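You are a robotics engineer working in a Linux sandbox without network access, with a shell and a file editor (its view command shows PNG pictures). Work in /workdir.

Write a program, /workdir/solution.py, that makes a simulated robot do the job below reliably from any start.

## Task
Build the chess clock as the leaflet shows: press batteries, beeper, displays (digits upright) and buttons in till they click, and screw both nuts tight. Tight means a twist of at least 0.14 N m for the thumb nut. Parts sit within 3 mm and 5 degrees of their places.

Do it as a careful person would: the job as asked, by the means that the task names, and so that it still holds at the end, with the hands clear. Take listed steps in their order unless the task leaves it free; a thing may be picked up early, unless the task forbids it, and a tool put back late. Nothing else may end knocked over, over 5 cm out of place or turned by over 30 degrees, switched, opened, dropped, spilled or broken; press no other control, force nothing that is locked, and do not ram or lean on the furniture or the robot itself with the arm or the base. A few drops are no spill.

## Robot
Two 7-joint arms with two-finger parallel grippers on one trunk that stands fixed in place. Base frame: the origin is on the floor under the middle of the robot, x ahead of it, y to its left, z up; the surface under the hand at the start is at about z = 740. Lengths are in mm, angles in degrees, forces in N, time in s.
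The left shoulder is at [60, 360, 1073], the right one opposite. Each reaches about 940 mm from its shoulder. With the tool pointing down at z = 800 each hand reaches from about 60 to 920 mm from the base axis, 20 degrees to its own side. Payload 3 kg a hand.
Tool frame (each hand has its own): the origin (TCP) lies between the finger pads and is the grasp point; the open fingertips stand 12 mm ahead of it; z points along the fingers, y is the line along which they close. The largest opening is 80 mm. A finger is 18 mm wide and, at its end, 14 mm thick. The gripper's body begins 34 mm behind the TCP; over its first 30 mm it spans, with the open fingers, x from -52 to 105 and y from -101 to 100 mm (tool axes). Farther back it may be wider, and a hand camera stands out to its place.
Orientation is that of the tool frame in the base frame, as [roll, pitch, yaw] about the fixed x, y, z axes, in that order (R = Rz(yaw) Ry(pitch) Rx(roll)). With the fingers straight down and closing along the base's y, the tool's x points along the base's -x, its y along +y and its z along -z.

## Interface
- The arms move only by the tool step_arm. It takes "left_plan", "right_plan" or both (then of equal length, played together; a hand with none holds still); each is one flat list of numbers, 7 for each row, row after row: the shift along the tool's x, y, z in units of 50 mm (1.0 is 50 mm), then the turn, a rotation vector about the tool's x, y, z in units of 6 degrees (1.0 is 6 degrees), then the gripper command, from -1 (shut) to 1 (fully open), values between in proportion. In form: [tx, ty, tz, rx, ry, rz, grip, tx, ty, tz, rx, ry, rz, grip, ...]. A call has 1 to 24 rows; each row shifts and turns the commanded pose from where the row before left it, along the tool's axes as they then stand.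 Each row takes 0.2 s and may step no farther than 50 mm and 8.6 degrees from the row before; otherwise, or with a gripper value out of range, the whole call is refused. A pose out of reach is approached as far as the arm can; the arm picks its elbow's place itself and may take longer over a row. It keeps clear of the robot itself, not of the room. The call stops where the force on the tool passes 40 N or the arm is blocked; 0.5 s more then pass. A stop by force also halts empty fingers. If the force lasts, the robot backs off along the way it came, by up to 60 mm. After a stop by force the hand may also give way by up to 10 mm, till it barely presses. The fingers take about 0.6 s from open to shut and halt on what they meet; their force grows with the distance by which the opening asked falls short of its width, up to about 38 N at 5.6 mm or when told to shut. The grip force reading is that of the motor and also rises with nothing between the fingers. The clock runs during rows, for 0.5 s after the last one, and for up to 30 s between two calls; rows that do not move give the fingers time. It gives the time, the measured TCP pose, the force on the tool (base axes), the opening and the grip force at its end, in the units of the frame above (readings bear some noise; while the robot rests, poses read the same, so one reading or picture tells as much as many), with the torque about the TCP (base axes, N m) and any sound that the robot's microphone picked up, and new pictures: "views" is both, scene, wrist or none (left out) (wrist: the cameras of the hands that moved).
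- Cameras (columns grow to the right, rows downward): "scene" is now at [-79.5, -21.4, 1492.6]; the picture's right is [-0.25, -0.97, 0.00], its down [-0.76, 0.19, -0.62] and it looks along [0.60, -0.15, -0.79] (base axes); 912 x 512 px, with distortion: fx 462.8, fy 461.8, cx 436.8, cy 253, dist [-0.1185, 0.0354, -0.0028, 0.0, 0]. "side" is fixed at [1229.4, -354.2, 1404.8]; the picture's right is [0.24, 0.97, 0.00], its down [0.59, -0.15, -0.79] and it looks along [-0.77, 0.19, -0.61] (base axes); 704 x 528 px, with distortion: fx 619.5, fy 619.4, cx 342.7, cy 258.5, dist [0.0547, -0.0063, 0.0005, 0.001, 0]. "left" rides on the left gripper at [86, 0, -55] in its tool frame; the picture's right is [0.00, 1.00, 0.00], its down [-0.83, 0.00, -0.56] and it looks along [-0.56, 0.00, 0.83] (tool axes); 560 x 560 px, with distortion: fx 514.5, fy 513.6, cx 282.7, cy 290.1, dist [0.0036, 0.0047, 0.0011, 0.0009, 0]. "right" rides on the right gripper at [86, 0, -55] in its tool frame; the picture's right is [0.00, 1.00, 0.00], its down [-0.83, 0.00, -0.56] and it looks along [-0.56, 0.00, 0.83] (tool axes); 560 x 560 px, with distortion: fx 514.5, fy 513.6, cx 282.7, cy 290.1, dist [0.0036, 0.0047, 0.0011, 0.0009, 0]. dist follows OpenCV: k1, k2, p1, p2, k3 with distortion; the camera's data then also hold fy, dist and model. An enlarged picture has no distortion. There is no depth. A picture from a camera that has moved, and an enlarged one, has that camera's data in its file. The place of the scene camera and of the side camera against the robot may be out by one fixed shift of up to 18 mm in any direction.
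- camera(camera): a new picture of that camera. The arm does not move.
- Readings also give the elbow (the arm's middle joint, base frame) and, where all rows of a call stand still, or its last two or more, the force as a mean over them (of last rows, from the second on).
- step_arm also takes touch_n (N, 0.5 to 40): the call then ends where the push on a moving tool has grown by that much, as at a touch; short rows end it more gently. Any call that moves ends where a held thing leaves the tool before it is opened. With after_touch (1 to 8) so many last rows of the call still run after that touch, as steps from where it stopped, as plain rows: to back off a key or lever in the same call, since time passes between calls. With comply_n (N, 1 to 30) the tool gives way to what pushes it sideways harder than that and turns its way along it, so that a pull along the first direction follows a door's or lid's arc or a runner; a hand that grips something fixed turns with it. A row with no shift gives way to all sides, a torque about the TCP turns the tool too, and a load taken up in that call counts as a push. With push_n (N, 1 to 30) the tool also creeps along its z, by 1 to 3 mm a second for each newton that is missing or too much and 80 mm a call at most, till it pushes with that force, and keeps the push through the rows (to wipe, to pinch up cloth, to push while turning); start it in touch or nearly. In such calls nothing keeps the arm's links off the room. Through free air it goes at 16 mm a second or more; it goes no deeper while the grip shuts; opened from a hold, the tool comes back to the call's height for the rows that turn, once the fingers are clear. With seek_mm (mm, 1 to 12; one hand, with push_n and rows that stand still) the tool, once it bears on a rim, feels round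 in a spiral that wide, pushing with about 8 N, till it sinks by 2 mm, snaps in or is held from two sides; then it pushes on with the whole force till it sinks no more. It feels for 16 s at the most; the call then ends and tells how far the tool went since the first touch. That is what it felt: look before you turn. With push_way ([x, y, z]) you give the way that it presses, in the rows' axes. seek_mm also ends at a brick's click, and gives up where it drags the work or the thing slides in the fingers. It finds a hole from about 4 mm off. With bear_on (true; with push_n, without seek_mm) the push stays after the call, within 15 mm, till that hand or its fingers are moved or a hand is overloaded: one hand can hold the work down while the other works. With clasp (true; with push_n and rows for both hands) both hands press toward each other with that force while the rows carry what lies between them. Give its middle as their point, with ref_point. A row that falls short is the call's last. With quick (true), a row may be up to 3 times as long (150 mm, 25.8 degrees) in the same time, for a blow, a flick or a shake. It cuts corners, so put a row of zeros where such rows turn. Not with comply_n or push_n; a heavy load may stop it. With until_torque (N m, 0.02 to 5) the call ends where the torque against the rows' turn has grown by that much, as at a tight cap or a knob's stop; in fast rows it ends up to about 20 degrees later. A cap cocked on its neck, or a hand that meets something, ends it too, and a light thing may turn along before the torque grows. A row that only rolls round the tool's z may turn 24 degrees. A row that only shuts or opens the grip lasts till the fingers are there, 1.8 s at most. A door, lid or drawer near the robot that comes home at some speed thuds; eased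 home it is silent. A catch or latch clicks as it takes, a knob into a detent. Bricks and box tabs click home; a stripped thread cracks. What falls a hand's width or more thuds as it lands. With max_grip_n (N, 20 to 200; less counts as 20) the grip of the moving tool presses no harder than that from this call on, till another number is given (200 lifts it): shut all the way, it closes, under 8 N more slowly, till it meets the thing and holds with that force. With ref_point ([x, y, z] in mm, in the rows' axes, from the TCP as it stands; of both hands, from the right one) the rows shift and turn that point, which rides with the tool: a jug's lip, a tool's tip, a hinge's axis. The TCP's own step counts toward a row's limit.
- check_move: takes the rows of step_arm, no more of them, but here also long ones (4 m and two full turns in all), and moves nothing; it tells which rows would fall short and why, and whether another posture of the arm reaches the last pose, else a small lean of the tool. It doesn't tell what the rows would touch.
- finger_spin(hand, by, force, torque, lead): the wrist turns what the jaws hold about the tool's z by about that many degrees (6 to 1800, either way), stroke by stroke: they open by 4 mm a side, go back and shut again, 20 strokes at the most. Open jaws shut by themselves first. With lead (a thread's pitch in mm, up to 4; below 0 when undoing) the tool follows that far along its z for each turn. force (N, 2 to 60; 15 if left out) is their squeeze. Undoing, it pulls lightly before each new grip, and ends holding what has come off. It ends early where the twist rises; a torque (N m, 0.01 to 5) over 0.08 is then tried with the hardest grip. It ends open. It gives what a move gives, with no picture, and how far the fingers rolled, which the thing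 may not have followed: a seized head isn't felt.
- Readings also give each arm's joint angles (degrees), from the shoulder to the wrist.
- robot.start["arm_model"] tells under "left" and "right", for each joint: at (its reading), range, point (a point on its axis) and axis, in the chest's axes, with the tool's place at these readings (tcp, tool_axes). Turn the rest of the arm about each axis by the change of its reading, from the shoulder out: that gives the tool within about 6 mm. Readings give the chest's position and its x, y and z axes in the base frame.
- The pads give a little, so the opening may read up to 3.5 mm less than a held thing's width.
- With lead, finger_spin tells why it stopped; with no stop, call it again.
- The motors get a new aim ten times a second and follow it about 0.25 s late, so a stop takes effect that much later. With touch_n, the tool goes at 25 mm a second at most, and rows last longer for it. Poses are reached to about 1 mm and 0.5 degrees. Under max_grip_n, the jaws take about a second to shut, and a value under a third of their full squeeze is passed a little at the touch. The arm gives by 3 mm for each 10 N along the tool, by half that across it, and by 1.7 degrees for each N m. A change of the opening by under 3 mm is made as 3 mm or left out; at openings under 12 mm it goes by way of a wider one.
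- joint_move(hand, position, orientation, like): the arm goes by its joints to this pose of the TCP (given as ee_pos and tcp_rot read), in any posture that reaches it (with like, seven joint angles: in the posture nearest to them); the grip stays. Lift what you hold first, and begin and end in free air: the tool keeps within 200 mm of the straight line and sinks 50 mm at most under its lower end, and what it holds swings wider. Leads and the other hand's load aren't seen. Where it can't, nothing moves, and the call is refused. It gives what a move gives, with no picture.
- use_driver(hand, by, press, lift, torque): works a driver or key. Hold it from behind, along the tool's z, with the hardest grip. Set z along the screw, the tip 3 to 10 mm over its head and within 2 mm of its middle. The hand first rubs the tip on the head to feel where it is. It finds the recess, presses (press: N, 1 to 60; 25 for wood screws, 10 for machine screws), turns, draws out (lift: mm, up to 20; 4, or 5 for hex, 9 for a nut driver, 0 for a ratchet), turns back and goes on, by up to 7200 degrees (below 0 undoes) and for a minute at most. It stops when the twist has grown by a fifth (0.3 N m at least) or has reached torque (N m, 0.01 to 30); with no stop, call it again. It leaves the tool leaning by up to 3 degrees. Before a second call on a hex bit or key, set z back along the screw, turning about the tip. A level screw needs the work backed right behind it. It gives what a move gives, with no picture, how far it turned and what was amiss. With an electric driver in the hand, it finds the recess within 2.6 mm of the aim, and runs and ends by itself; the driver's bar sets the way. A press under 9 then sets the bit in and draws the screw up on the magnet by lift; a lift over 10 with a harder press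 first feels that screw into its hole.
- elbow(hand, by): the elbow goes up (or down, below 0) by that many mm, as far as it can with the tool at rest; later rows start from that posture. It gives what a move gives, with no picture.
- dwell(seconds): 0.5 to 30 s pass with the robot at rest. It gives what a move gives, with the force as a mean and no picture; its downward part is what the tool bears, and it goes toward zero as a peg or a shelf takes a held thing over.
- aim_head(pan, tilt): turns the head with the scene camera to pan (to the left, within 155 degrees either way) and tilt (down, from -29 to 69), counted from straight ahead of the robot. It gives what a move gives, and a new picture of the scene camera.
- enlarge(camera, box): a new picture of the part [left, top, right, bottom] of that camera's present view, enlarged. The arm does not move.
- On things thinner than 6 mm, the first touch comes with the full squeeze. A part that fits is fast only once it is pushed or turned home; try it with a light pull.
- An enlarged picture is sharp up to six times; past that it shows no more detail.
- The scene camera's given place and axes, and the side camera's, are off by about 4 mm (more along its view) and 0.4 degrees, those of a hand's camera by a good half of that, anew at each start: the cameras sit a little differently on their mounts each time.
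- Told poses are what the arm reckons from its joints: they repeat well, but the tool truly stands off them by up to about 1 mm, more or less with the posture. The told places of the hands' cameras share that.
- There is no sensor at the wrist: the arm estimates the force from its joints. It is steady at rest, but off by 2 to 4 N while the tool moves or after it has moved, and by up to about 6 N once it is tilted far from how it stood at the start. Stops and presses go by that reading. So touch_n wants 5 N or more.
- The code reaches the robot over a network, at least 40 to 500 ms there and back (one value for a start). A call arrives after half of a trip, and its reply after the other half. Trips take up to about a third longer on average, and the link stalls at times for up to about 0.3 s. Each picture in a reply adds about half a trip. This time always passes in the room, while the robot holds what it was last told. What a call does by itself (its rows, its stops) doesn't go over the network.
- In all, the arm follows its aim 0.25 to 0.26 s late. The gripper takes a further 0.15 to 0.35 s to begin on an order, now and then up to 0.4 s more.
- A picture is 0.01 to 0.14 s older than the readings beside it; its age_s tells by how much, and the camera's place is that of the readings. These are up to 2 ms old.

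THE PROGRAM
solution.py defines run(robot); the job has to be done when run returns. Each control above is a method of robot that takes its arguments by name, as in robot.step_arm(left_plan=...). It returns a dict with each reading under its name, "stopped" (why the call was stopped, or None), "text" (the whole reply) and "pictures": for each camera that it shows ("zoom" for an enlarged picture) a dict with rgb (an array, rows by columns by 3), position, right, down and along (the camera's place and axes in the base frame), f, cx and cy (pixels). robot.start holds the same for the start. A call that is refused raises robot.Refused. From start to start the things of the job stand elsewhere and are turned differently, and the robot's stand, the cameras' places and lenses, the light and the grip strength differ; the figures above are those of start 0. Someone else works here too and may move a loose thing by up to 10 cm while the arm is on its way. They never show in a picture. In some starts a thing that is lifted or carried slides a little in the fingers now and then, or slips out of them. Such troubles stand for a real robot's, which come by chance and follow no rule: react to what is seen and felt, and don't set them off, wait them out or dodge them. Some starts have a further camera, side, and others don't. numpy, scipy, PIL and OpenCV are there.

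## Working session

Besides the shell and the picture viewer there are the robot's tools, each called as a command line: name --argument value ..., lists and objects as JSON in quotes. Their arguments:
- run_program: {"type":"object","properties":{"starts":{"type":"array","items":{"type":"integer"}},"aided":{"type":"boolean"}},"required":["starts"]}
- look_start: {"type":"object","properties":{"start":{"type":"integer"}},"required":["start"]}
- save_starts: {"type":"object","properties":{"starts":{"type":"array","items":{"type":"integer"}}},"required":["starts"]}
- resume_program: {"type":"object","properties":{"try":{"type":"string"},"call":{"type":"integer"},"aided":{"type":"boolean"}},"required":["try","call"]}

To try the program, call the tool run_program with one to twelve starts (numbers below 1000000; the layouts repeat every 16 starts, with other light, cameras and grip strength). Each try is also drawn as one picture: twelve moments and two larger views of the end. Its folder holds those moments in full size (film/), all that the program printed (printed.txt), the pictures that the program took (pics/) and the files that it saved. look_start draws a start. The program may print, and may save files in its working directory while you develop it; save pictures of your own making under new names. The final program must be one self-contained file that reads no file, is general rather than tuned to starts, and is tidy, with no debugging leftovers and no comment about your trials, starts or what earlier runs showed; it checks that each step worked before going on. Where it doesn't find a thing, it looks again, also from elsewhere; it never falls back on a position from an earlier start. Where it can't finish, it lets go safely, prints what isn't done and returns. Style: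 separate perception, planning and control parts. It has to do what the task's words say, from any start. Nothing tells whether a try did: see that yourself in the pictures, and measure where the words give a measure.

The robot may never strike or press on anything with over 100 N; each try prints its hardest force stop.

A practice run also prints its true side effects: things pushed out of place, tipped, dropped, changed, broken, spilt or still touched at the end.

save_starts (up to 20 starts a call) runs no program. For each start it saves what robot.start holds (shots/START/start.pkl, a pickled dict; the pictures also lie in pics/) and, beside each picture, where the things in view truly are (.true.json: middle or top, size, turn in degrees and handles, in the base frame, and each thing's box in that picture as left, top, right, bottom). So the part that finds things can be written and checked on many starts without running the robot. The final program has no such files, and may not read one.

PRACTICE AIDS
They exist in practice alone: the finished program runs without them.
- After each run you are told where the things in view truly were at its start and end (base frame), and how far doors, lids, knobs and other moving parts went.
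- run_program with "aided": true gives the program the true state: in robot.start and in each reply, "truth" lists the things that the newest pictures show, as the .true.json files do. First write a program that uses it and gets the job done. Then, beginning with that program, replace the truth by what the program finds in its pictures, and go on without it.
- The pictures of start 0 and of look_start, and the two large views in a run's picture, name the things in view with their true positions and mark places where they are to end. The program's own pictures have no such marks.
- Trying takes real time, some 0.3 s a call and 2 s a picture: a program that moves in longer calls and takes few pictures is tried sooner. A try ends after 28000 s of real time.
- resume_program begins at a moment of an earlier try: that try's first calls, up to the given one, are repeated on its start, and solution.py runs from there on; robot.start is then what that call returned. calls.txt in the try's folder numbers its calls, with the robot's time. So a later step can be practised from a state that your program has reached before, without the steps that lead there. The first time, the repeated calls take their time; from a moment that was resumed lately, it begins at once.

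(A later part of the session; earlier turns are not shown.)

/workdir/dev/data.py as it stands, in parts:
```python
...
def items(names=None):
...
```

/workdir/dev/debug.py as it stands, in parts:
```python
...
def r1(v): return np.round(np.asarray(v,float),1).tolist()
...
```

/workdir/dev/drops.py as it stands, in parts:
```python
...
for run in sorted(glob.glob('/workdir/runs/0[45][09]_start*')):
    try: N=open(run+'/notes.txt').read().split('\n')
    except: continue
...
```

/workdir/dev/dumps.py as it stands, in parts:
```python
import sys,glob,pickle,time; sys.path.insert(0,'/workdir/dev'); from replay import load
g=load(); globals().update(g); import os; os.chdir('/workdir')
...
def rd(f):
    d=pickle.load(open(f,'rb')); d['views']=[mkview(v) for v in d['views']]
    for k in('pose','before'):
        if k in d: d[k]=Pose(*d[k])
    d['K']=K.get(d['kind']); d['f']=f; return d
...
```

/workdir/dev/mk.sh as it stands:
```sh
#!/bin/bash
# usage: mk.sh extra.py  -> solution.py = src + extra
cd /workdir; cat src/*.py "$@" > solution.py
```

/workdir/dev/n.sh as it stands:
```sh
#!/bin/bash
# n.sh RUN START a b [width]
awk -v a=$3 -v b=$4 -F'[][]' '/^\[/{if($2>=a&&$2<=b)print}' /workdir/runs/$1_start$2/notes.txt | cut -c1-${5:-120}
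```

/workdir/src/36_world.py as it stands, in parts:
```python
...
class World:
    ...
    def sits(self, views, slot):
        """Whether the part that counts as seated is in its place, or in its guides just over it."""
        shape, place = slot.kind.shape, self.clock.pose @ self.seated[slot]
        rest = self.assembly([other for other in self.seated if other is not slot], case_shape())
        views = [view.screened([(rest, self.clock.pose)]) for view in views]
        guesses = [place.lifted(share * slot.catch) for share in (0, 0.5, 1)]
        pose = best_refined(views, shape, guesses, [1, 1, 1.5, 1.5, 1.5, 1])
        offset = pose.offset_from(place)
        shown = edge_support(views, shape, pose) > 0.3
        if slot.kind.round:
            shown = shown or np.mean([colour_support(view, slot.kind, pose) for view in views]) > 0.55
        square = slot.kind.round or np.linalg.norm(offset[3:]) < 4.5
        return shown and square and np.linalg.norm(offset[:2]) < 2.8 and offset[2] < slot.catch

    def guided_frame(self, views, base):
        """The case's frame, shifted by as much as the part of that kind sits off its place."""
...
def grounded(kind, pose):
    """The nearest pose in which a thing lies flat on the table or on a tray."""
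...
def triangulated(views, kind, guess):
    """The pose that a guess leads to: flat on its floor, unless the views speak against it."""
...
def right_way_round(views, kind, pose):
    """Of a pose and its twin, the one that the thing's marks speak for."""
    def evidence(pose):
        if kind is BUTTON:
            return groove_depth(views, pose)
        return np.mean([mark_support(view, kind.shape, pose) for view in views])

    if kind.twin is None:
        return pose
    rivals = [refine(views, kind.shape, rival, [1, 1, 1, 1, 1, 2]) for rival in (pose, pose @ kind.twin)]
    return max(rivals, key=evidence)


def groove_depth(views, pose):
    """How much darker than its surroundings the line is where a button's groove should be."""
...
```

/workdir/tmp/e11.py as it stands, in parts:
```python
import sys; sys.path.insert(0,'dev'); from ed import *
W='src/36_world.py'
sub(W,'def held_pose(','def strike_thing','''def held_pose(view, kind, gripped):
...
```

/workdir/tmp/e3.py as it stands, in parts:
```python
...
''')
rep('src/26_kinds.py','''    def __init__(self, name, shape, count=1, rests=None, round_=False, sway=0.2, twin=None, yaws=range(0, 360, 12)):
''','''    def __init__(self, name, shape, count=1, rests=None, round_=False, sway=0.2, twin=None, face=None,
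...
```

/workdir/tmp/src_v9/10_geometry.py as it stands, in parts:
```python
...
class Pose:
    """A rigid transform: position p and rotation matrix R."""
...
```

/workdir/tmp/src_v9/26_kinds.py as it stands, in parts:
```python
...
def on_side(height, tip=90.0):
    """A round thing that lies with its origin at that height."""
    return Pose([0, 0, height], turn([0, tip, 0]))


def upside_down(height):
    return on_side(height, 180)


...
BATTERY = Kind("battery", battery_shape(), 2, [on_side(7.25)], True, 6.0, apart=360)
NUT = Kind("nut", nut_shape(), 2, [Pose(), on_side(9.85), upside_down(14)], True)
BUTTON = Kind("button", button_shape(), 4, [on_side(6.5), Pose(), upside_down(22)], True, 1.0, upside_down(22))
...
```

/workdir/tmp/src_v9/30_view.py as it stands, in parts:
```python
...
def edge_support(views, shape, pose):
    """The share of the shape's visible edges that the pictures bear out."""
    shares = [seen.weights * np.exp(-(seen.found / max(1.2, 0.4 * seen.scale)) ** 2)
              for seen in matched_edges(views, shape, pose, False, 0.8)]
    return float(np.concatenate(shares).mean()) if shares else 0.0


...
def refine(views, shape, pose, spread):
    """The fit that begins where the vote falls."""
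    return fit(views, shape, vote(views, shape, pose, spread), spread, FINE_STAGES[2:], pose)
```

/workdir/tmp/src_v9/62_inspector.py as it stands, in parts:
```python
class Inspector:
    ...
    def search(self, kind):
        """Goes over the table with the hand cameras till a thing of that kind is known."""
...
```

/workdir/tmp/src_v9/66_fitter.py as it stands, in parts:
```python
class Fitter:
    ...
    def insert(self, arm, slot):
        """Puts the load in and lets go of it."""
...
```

```bash
cd /workdir; dev/n.sh 051 144 915 1110 190 | cut -c1-170 | head -60; ls runs/051_start144 | grep -E "^o(09[2-9]|10)" | tr '\n' ' '
```

```text
[919]  grip right nut 18.7 at [-0.3, 0.0, 18.1] err [0.2, 0.1, 0.4, -0.1, 0.3, -0.1]
[921]  DROP nut [618.1, -25.3, 85.1] clock frame [63.3, 75.4]
[921]  SB the right arm was stopped: forced drop: the held thing left the tool
[937]  survey unseen []
[937] == right nut
[937]  pick nut right 3 [607.0, -65.4, 747.0]
[944]  measured nut [611.4, -65.7, 742.4] tilt2.6 d [1.9, 0.1, -4.6] sup [0.71, 0.67]
[947]  close [0.1, -0.2, 0.0, -0.0, 0.0, 0.0] sup0.67
[952]  grip right nut 18.9 at [0.1, 0.0, 20.2] err [-0.2, 0.4, 0.8, 0.2, 0.1, 0.1]
[956]  held nut [0.2, -0.1, -0.1, 0.0, -0.5, 0.0] sup0.69 
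[957]  clock [-0.4, 0.0, -0.9, 0.1] sup [0.8]
[959]  held nut [0.1, 0.0, -0.0, 0.0, -0.6, 0.0] sup0.69 
[960]  clock [0.2, 0.1, -0.2, 0.1] sup [0.78, 0.63]
[960]  frame [0.0, 0.0, 0.0, 0.0, 0.0, 0.0]
[964]   feel 6 False [0.4, 0.0, -3.7] F [0.3, 1.5, 1.5] w 18.9
[965] [726.1, -16.2, 799.7]     ['fingers rolled: 1060.0', 'strokes: 7']
[972]  clock [0.9, 0.8, 0.4, -0.5] sup [0.21, 0.52]
[972]  seat right nut [-0.1, -0.3, -4.8, -0.0, -0.5, 0.0] sup0.60 
[975]  clock [-0.3, 0.4, -0.0, 0.0] sup [0.52]
[980]    ! finger_spin  the grip shut on nothing
[980] [726.8, -16.4, 803.9]     ['fingers rolled: 0.0', 'strokes: 0', 'stopped: the grip shut on nothing']
[981]  SB the right arm was stopped: the grip shut on nothing
[997]  survey unseen []
[1000]  clock [-0.2, -0.7, -0.8, 0.5] sup [0.5]
[1005] [725.1, -17.2, 801.3]     ['fingers rolled: 1040.0', 'strokes: 7']
[1009]  clock [-0.4, 0.3, -0.2, 0.1] sup [0.53]
[1014] [725.2, -16.5, 800.9]     ['fingers rolled: 950.0', 'strokes: 6']
[1018]  clock [-0.2, 0.5, 0.2, 0.1] sup [0.52]
[1023] [724.9, -16.2, 801.0]     ['fingers rolled: 950.0', 'strokes: 6']
[1027]  clock [-0.1, 0.3, -0.0, 0.2] sup [0.5]
[1032] [724.9, -15.3, 803.8]     ['fingers rolled: 950.0', 'strokes: 6']
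[1036]  clock [-0.0, 0.2, -0.1, 0.1] sup [0.48]
[1041] [724.6, -15.5, 801.2]     ['fingers rolled: 950.0', 'strokes: 6']
[1045]  clock [0.1, 0.0, -0.0, 0.0] sup [0.51]
[1050] [724.3, -15.9, 800.8]     ['fingers rolled: 950.0', 'strokes: 7']
[1051]  SB the right nut does not come down
[1068]  survey unseen []
[1071]  clock [-0.0, -0.5, -0.6, 0.5] sup [0.49]
[1076] [723.2, -15.0, 801.7]     ['fingers rolled: 1050.0', 'strokes: 7']
[1080]  clock [-0.5, 0.4, -0.1, 0.1] sup [0.5]
[1085] [723.5, -14.2, 800.4]     ['fingers rolled: 781.0', 'strokes: 6']
[1089]  clock [-0.1, 0.1, -0.2, 0.1] sup [0.47]
[1094] [722.6, -14.8, 800.9]     ['fingers rolled: 960.0', 'strokes: 6']
[1098]  clock [-0.2, 0.2, -0.1, 0.2] sup [0.5]
[1103]    ! finger_spin  the grip shut on nothing
[1103] [723.9, -14.9, 804.2]     ['fingers rolled: 0.0', 'strokes: 0', 'stopped: the grip shut on nothing']
[1104]  SB the left arm was stopped: the grip shut on nothing
o0937_survey.jpg o0944_m_nut.jpg o0947_c.jpg o0956_h_nut.jpg o0957_t.jpg o0959_h_nut.jpg o0960_t.jpg o0972_t.jpg o0975_t.jpg o0997_survey.jpg o1000_t.jpg o1009_t.jpg o1018_t.jpg o1027_t.jpg o1036_t.jpg o1045_t.jpg o1068_survey.jpg o1071_t.jpg o1080_t.jpg o1089_t.jpg o1098_t.jpg 
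```

```bash
cd /workdir; R=runs/051_start144; dev/n.sh 051 144 775 918 150 | head -50;  python dev/m.py 400 1600 $R/o0937_survey.jpg $R/o0944_m_nut.jpg $R/o0960_t.jpg $R/o0972_t.jpg $R/o1000_t.jpg; grep -n "NUT" src/27_slots.py
```

```text
[775]  close [-0.1, 0.1, 0.0, 0.0, 0.0, -0.0] sup0.90
[780]  grip right nut 18.9 at [-0.6, -0.0, 18.2] err [0.7, 0.4, 0.3, 0.2, -0.3, 0.0]
[782]  DROP nut [721.6, -159.8, 85.6] clock frame [-73.6, -31.8]
[782]  SB the right arm was stopped: forced drop: the held thing left the tool
[798]  survey unseen []
[798] == left nut
[798]  pick nut right 3 [727.5, -160.3, 789.0]
[805]  measured nut [722.6, -158.7, 793.0] tilt0.7 d [-0.6, -1.1, 4.0] sup [0.8, 0.84]
[808]  close [-0.1, -0.3, -0.1, -0.0, 0.0, -0.0] sup0.85
[813]  grip right nut 18.7 at [-0.1, 0.0, 19.5] err [0.1, 0.1, -1.0, -0.1, -0.0, -0.1]
[817]  held nut [-0.1, -0.1, 0.3, 0.1, 1.6, -0.0] sup0.85 
[818]  clock [-0.1, -1.1, -0.1, -0.3] sup [0.7]
[820]  held nut [-0.1, -0.1, 0.3, 0.1, 1.7, -0.0] sup0.84 
[821]  clock [-0.0, -0.0, 0.0, 0.0] sup [0.7, 0.76]
[821]  frame [0.0, 0.0, 0.0, 0.0, 0.0, 0.0]
[825]   feel 6 True [-0.2, 0.2, 4.2] F [-1.6, 1.2, -0.1] w 18.7
[826] [722.8, -161.1, 804.9]     ['fingers rolled: 1070.0', 'strokes: 7']
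[834]  clock [-0.5, -0.4, -0.1, -0.3] sup [0.36, 0.63]
[834]  seat left nut [0.5, -0.4, 2.6, -0.3, 0.2, -0.0] sup0.61 
[837]  clock [0.5, 0.2, 0.2, 0.1] sup [0.59]
[842] [722.9, -161.6, 800.0]     ['fingers rolled: 1080.0', 'strokes: 7']
[846]  clock [1.0, -1.0, 0.4, -0.1] sup [0.67]
[851] [722.5, -161.8, 803.1]     ['fingers rolled: 820.0', 'strokes: 6']
[856]  clock [-0.4, -0.5, -0.4, -0.1] sup [0.61]
[861] [721.8, -162.5, 802.1]     ['fingers rolled: 675.0', 'strokes: 7']
[865]  clock [-0.0, -0.5, 0.1, -0.2] sup [0.6]
[870]    ! finger_spin  the twist at the wrist rose to the torque asked for
[870] [722.6, -163.7, 801.8]     ['fingers rolled: 285.0', 'strokes: 6', 'stopped: the twist at the wrist rose to the torque asked for']
[874]  clock [0.2, -0.9, -0.2, -0.3] sup [0.57]
[885]  clock [0.1, 0.3, -0.1, 0.1] sup [0.58]
[896]  clock [0.3, -0.3, 0.1, 0.1] sup [0.58]
[902]    ! step_arm  stopped in row 7 (right hand): the torque grew by the amount asked; the commanded pose is now the measured one
[904] == right nut
[904]  pick nut right 3 [417.3, -120.9, 747.0]
[911]  measured nut [418.5, -121.8, 747.0] tilt0.0 d [-0.0, 0.1, 0.0] sup [0.83, 0.8]
[914]  close [0.2, 0.1, 0.0, -0.0, 0.0, -0.0] sup0.89
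29:    *(Slot(f"{name} nut", NUT, [side * 73, -32, 41], 8, 6, CASE) for name, side in SIDES),
```

View /workdir/tmp/a.png

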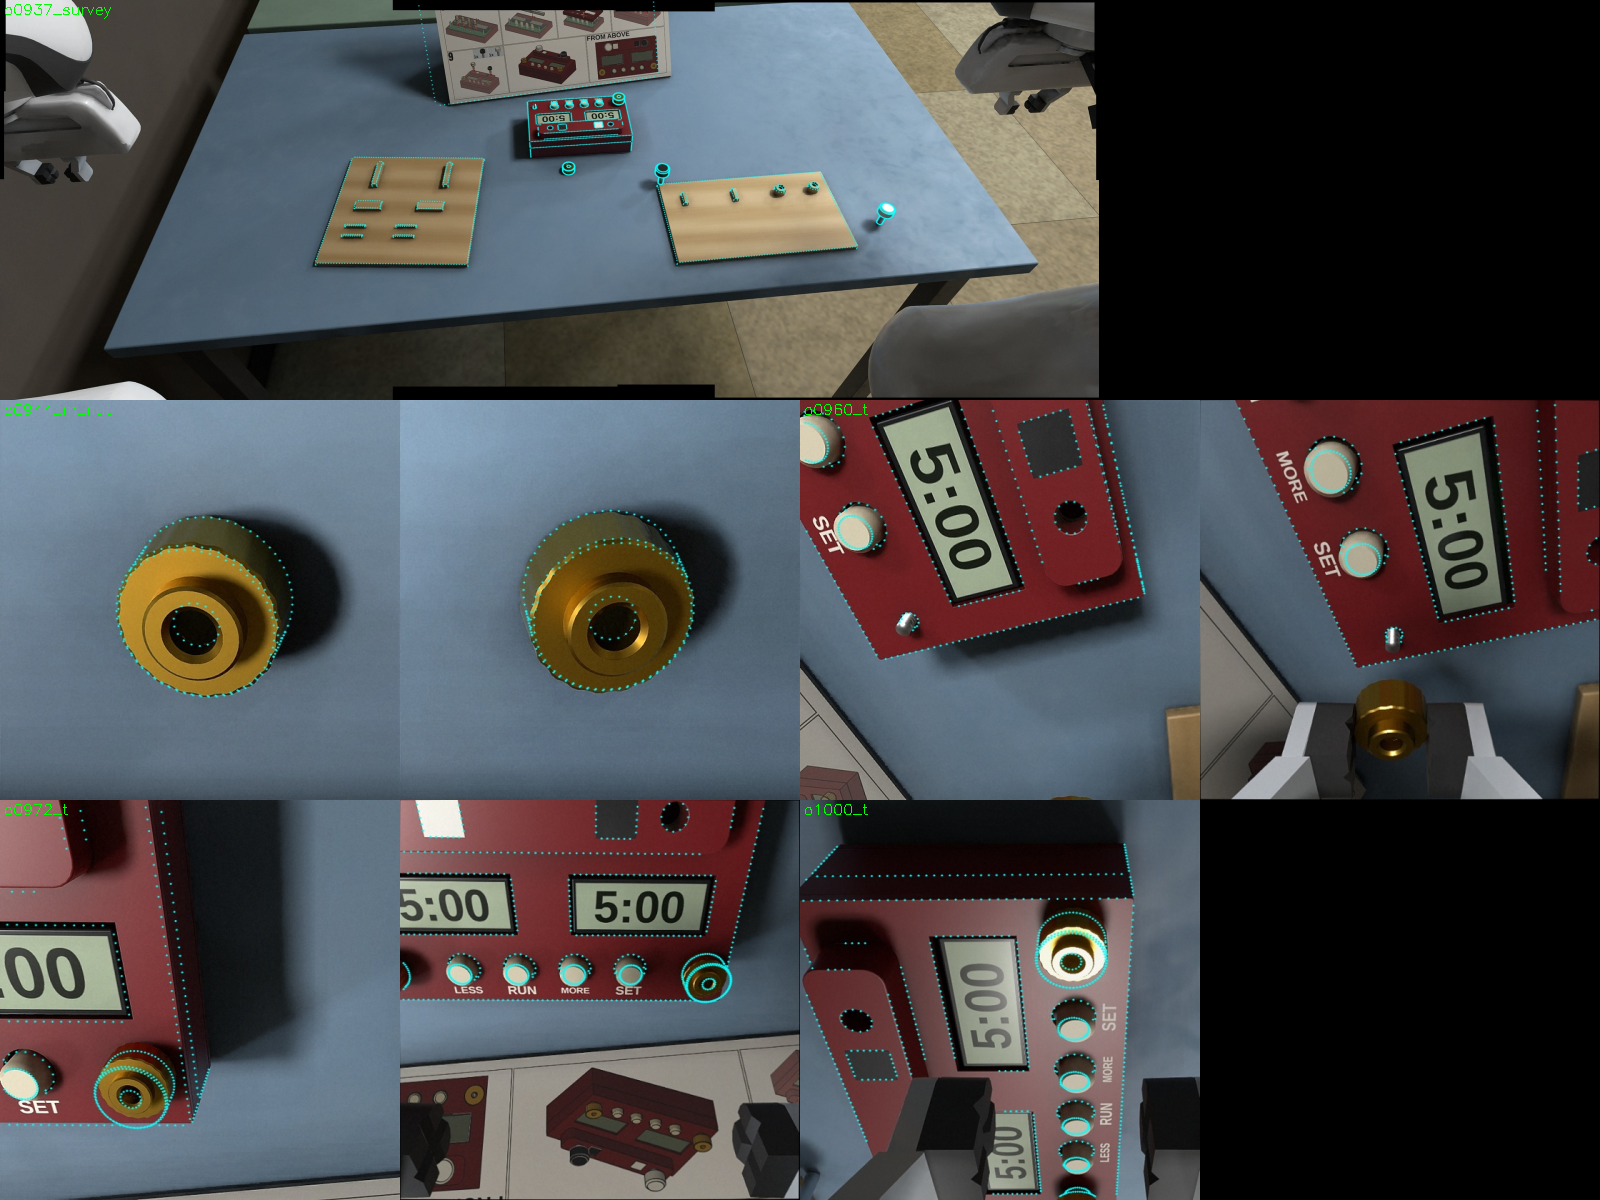

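```bash
cd /workdir; cat > tmp/nt.py <<'E'
import sys; sys.path.insert(0,'/workdir/dev')
from dumps import *
import re
out=[]
for f in sorted(glob.glob('/workdir/runs/04[6-9]_*/notes.txt')+glob.glob('/workdir/runs/05*/notes.txt')):
    for l in open(f):
        m=re.match(r'\[(\d+)\]\s+measured nut',l)
        if m:
            p=f.replace('notes.txt','d%04d_m.pkl'%int(m[1]))
            if not os.path.exists(p): continue
            D=rd(p); V=D['views']; sh=NUT.shape
            R=[refine(V,sh,r,[1,1,1,1,1,2]) for r in (D['pose'],D['pose']@upside_down(18))]
            s=[edge_support(V,sh,r) for r in R]
            out.append((round(s[0]-s[1],2),round(s[0],2),p.split('/')[-2],m[1],round(D['pose'].tilt),round(D['pose'](sh.corners)[:,2].min()-740,1)))
out.sort(); print(len(out)); [print(o) for o in out[:14]]; print(np.percentile([o[0] for o in out],[25,50,75]))
E
python tmp/nt.py; grep -h " seat " runs/04[2-9]_*/notes.txt runs/05*/notes.txt | grep -v BAD | python -c "
import sys,re,collections,numpy as np
S=collections.defaultdict(list)
for l in sys.stdin:
    m=re.search(r'seat (.*?) \[(.*?)\]',l); S[m[1].split()[-1] if 'button' not in m[1] else 'button'].append(float(m[2].split(',')[2]))
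for k,v in S.items(): print(k,len(v),np.sort(v)[:4],np.median(v),max(v))
"; grep -n "def nut_shape" -A8 src/25_parts.py
```

```text
board 52 [-1.2 -1.  -0.5 -0.3] 0.1 0.9
bar 40 [-3.2 -2.1 -0.8 -0.8] -0.4 0.5
cover 40 [-1.5 -0.2 -0.1 -0.1] 0.0 0.2
nut 78 [-4.8 -0.1  0.   0.2] 2.5 3.4
plunger 74 [-2.4 -1.4 -1.3 -1.2] -0.7 1.0
display 5 [0.9 1.  1.3 1.8] 1.3 2.5
button 1 [1.4] 1.4 1.4
battery 1 [3.] 3.0 3.0
beeper 1 [1.5] 1.5 1.5
107:def nut_shape():
108-    shape = Shape("brass", 1.0)
109-    shape.lathe(0, 0, [(5.8, 0), (5.8, 4.1), (9.9, 4.1), (9.9, 13.5), (9.55, 14)], [0, 2, 3, 4])
110-    for z in (0, 14):
111-        shape.spot(0, 0, 2.8, z, "any")
112-    return shape
113-
114-
115-def plunger_shape(colour):Traceback (most recent call last):
  File "/workdir/tmp/nt.py", line 2, in <module>
    from dumps import *
  File "/workdir/dev/dumps.py", line 2, in <module>
    g=load(); globals().update(g); import os; os.chdir('/workdir')
  File "/workdir/dev/replay.py", line 27, in load
    for f in sorted(glob.glob(os.environ.get('SRC','/workdir/src')+'/*.py'))+['/workdir/dev/debug.py',*extra]: exec(compile(open(f).read(),f,'exec'),g)
                                                                                                               ~~~~^^^^^^^^^^^^^^^^^^^^^^^^^^^^^^^^^^^^
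  File "/workdir/src/00_head.py", line 15, in <module>
    from scipy.spatial.transform import Rotation
    from ._kdtree import *
    from ._ckdtree import cKDTree, cKDTreeNode  # type: ignore[import-not-found]
    ^^^^^^^^^^^^^^^^^^^^^^^^^^^^^^^^^^^^^^^^^^
  File "scipy/spatial/_ckdtree.pyx", line 11, in init scipy.spatial._ckdtree
    from ._base import *
    from ._sputils import (asmatrix, check_reshape_kwargs, check_shape,
                           get_sum_dtype, isdense, isscalarlike, _todata,
                           matrix, validateaxis, getdtype, is_pydata_spmatrix)
    from scipy._lib._util import np_long, np_ulong
    from scipy._lib._array_api import (Array, array_namespace, is_lazy_array,
                                       is_numpy, is_marray, xp_result_device,
                                       xp_size, xp_result_type)
    from scipy._lib.array_api_compat import (
    ...<11 lines>...
    )
    from numpy import *  # noqa: F403  # pyright: ignore[reportWildcardImportFromLibrary]
    ^^^^^^^^^^^^^^^^^^^
  File "<frozen importlib._bootstrap>", line 1418, in _handle_fromlist
  File "<frozen importlib._bootstrap>", line 1420, in _handle_fromlist
    import numpy.f2py as f2py
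    from . import diagnose, f2py2e
    from . import (
    ...<8 lines>...
    )
    from .crackfortran import markoutercomma
    from pathlib import Path
    from ._local import *
    import ntpath
  File "<frozen importlib._bootstrap>", line 1360, in _find_and_load
  File "<frozen importlib._bootstrap>", line 1331, in _find_and_load_unlocked
  File "<frozen importlib._bootstrap>", line 935, in _load_unlocked
  File "<frozen importlib._bootstrap>", line 1176, in exec_module
  File "<frozen ntpath>", line 172, in <module>
  File "/workdir/tmp/nt.py", line 10, in <module>
    if not os.path.exists(p): continue
           ^^
NameError: name 'os' is not defined. Did you forget to import 'os'?
```

```bash
cd /workdir; mv tmp/nt.py tmp/nuttwin.py; rm -rf tmp/__pycache__; python tmp/nuttwin.py
```

```text
78
(-0.05, 0.69, '051_start144', '944', 3, np.float64(-5.3))
(-0.01, 0.72, '049_start126', '1126', 1, np.float64(-6.9))
(0.01, 0.77, '049_start126', '1236', 180, np.float64(-0.4))
(0.04, 0.63, '049_start126', '1183', 179, np.float64(-2.2))
(0.07, 0.62, '049_start126', '1154', 178, np.float64(-2.3))
(0.11, 0.57, '050_start137', '949', 90, np.float64(-0.3))
(0.12, 0.79, '047_start75', '731', 90, np.float64(0.1))
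(0.15, 0.58, '049_start119', '1031', 0, np.float64(7.9))
(0.17, 0.7, '047_start75', '704', 90, np.float64(-0.2))
(0.18, 0.56, '050_start137', '862', 0, np.float64(7.9))
(0.18, 0.67, '049_start120', '1123', 0, np.float64(-0.4))
(0.19, 0.55, '051_start128', '874', 0, np.float64(0.2))
(0.2, 0.67, '051_start128', '940', 0, np.float64(-0.7))
(0.2, 0.71, '049_start120', '1036', 0, np.float64(0.3))
[0.2225 0.27   0.3   ]
```

```bash
cd /workdir; python - <<'E'
import sys; sys.path.insert(0,'dev'); from ed import *
p='src/36_world.py'
rep(p,'''            return groove_depth(views, pose)
''','''            return groove_depth(views, pose)
        if kind is NUT:
            return sum(edge_support(views, kind.shape, way) for way in (pose, grounded(kind, pose)))
''')
rep(p,'''"""Of a pose and its twin, the one that the thing's marks speak for."""''','''"""Of a pose and its twin, the one that the thing's marks or its height speak for."""''')
rep(p,'''        square = slot.kind.round or np.linalg.norm(offset[3:]) < 4.5
        return shown and square and np.linalg.norm(offset[:2]) < 2.8 and offset[2] < slot.catch
''','''        square = slot.kind.round or np.linalg.norm(offset[3:]) < 4.5
        lowest = -2 if slot.kind is NUT else -np.inf        # upside down, a nut seems to sit lower
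        return shown and square and np.linalg.norm(offset[:2]) < 2.8 and lowest < offset[2] < slot.catch
''')
rep('src/26_kinds.py','''[Pose(), on_side(9.85), upside_down(14)], True)''','''[Pose(), on_side(9.85), upside_down(14)], True, twin=upside_down(18))''')
E
grep -n "twin" src/*.py | cut -c1-130
cat > tmp/nuttwin.py <<'E'
import sys; sys.path.insert(0,'/workdir/dev')
from dumps import *
import re
out=[]
for f in sorted(glob.glob('/workdir/runs/04[6-9]_*/notes.txt')+glob.glob('/workdir/runs/05*/notes.txt')):
    for l in open(f):
        m=re.match(r'\[(\d+)\]\s+measured nut',l)
        if m:
            p=f.replace('notes.txt','d%04d_m.pkl'%int(m[1]))
            if not os.path.exists(p): continue
            D=rd(p); V=D['views']; sh=NUT.shape
            R=[refine(V,sh,r,[1,1,1,1,1,2]) for r in (D['pose'],D['pose']@upside_down(18))]
            s=[edge_support(V,sh,r)+edge_support(V,sh,grounded(NUT,r)) for r in R]
            P=triangulated(V,NUT,D['before'])
            out.append((round(s[0]-s[1],2),p.split('/')[-2],m[1],round(D['pose'].tilt),round(P.tilt),r1(P(NUT.middle)-D['pose'](NUT.middle)),round(float(P(sh.corners)[:,2].min()-740),1)))
out.sort(); print(len(out)); [print(o) for o in out[:10]]; print(np.percentile([o[0] for o in out],[25,50,75]), max(np.abs(o[5]).max() for o in out[2:]))
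E
python tmp/nuttwin.py; cat dev/drops2.py | head -50
```

```text
src/26_kinds.py:8:    def __init__(self, name, shape, count=1, rests=None, round_=False, sway=0.2, twin=None, face=None,
src/26_kinds.py:13:        self.twin = twin                    # the turn after which it looks nearly the same
src/26_kinds.py:45:               twin=flat_pose([0, 0, 0], 180), face="glass")
src/26_kinds.py:47:NUT = Kind("nut", nut_shape(), 2, [Pose(), on_side(9.85), upside_down(14)], True, twin=upside_down(18))
src/26_kinds.py:52:BEEPER = Kind("beeper", beeper_shape(), 1, [Pose(), on_side(8), upside_down(15)], True, twin=upside_down(15))
src/36_world.py:247:    """Of a pose and its twin, the one that the thing's marks or its height speak for."""
src/36_world.py:255:    if kind.twin is None:
src/36_world.py:257:    rivals = [refine(views, kind.shape, rival, [1, 1, 1, 1, 1, 2]) for rival in (pose, pose @ kind.twin)]
src/62_inspector.py:144:            load.gripped, load.pose, pose = (turned @ DISPLAY.twin for turned in (load.gripped, load.pose,
78
(-0.42, '051_start144', '944', 3, 180, [-0.0, -0.3, 4.0], -0.7)
(-0.11, '049_start126', '1126', 1, 179, [-0.1, 0.0, 3.7], -3.1)
(0.19, '050_start137', '949', 90, 90, [0.0, -0.0, -0.0], -0.3)
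(0.21, '047_start75', '731', 90, 90, [0.0, -0.0, -0.0], 0.1)
(0.23, '049_start125', '925', 0, 0, [0.0, -0.0, 0.1], 45.4)
(0.23, '049_start126', '1183', 179, 179, [-0.0, -0.1, -0.1], -2.3)
(0.26, '051_start144', '805', 1, 1, [0.0, -0.0, 0.0], 45.8)
(0.28, '051_start128', '940', 0, 1, [0.2, 0.1, -0.6], -1.6)
(0.31, '047_start75', '704', 90, 90, [0.0, -0.0, -0.1], -0.2)
(0.32, '049_start126', '1154', 178, 178, [0.0, 0.0, 0.0], -2.2)
[0.51 0.66 0.71] 0.6
import sys,glob,re,pickle,numpy as np; sys.path.insert(0,'/workdir/dev')
from replay import records
for run in sorted(glob.glob('/workdir/runs/0[234][0-9]_start*')):
    try: N=open(run+'/notes.txt').read().split('\n')
    except: continue
    idx=[i for i,l in enumerate(N) if ' SB ' in l and 'left the tool' in l and 'forced' not in l]
    if not idx: continue
    try: L={n:(name,k,r) for n,name,k,r in records(run)}
    except Exception as e: continue
    for i in idx:
        n=int(N[i][1:N[i].index(']')]); arm=re.search('the (left|right) arm',N[i])[1]
        g=[l for l in N[:i] if ' grip ' in l][-1]; kind=re.search(r'grip \w+ ([a-z ]+) \d',g)[1]; gn=int(g[1:g.index(']')])
        if n not in L or gn not in L: continue
        p=np.array(L[n][2][arm+'_ee_pos']); p0=np.array(L[gn][2][arm+'_ee_pos'])
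        case=[t for m in range(n,0,-1) if m in L and isinstance(L[m][2],dict) for t in (L[m][2].get('truth') or []) if 'case' in t['name']][:1]
        if case:
            c=np.array(case[0]['centre']); a=np.radians(case[0].get('yaw',case[0].get('turn',0))); d=p-c
            q=[round(d[0]*np.cos(a)+d[1]*np.sin(a)),round(-d[0]*np.sin(a)+d[1]*np.cos(a))]
        else: q=None
        print(run[-13:],kind,'calls after grip',n-gn,'dist',round(np.linalg.norm((p-p0)[:2])),'h',round(p[2]-740),'clock',q,'OVER' if q and abs(q[0])<105 and abs(q[1])<70 else '')
```

```bash
cd /workdir; sed -e "s#runs/0\[234\]\[0-9\]_start#runs/0[45][0-9]_start#" dev/drops2.py > tmp/drops3.py; python tmp/drops3.py | tail -45; ls -d runs/04[2-9]_* runs/05* | wc -l
```

```text
040_start1069 button calls after grip 11 dist 139 h 61 clock [-48, -95] 
040_start1073 nut calls after grip 2 dist 1 h 53 clock [169, 251] 
s/040_start43 button calls after grip 2 dist 1 h 47 clock [22, -120] 
s/040_start43 white plunger calls after grip 2 dist 1 h 105 clock [-128, 303] 
s/040_start47 black plunger calls after grip 2 dist 228 h 148 clock [86, 212] 
s/042_start62 display calls after grip 1 dist 6 h 60 clock [3, 157] 
s/042_start62 nut calls after grip 2 dist 0 h 94 clock [23, -109] 
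s/042_start63 battery calls after grip 2 dist 136 h 105 clock [7, -19] OVER
s/042_start63 button calls after grip 2 dist 98 h 122 clock [106, 1] 
s/042_start67 nut calls after grip 7 dist 251 h 52 clock [-176, -243] 
s/042_start67 display calls after grip 2 dist 78 h 100 clock [-4, -333] 
s/042_start70 battery calls after grip 1 dist 1 h 45 clock [-89, 174] 
s/042_start70 battery calls after grip 1 dist 0 h 47 clock [-89, 172] 
s/042_start70 display calls after grip 2 dist 15 h 94 clock [-273, 193] 
s/042_start70 nut calls after grip 2 dist 0 h 93 clock [169, -185] 
s/042_start72 cover calls after grip 2 dist 143 h 117 clock [208, 163] 
s/047_start64 button calls after grip 2 dist 84 h 110 clock [37, 124] 
s/047_start64 button calls after grip 2 dist 49 h 108 clock [-60, 102] 
s/047_start64 button calls after grip 2 dist 46 h 106 clock [-54, 167] 
s/047_start69 cover calls after grip 2 dist 30 h 100 clock [217, 131] 
s/047_start69 black plunger calls after grip 2 dist 108 h 141 clock [238, 42] 
s/047_start83 battery calls after grip 2 dist 1 h 85 clock [-78, -101] 
s/047_start83 black plunger calls after grip 2 dist 40 h 135 clock [81, 306] 
s/047_start87 cover calls after grip 2 dist 176 h 114 clock [134, -174] 
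s/047_start87 white plunger calls after grip 1 dist 6 h 69 clock [192, -134] 
s/047_start87 black plunger calls after grip 2 dist 148 h 150 clock [133, -58] 
/049_start119 button calls after grip 2 dist 49 h 77 clock [11, -80] 
/049_start119 nut calls after grip 2 dist 102 h 56 clock [219, -11] 
/049_start120 battery calls after grip 2 dist 230 h 79 clock [39, -14] OVER
/049_start120 board calls after grip 1 dist 7 h 60 clock [-311, 39] 
/049_start125 button calls after grip 2 dist 94 h 64 clock [187, -26] 
/049_start126 nut calls after grip 1 dist 1 h 48 clock [-1, -111] 
/050_start130 black plunger calls after grip 1 dist 0 h 69 clock [89, 112] 
/050_start131 battery calls after grip 2 dist 55 h 75 clock [15, -114] 
/050_start133 battery calls after grip 1 dist 0 h 45 clock [-445, -45] 
/050_start137 nut calls after grip 2 dist 213 h 51 clock [-185, 117] 
/051_start141 battery calls after grip 1 dist 0 h 42 clock [39, -73] 
/051_start142 button calls after grip 1 dist 0 h 45 clock [107, -179] 
/051_start146 battery calls after grip 5 dist 252 h 35 clock [-301, -239] 
/051_start147 board calls after grip 2 dist 2 h 99 clock [-40, -450] 
/051_start147 button calls after grip 5 dist 155 h 96 clock [4, -140] 
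83
```

```bash
cd /workdir; python dev/unused.py; dev/mk.sh; awk 'length>120' solution.py | head; python -c "import ast;ast.parse(open('solution.py').read())"; grep -n "open(\|pickle\|truth" solution.py; cp solution.py tmp/final_v10.py; cp -r src tmp/src_v10; wc solution.py
```

```text
long calibrate 36
local strike left_open
local strike left_open
name left_open
name left_open
  2843  16042 137834 solution.py
```

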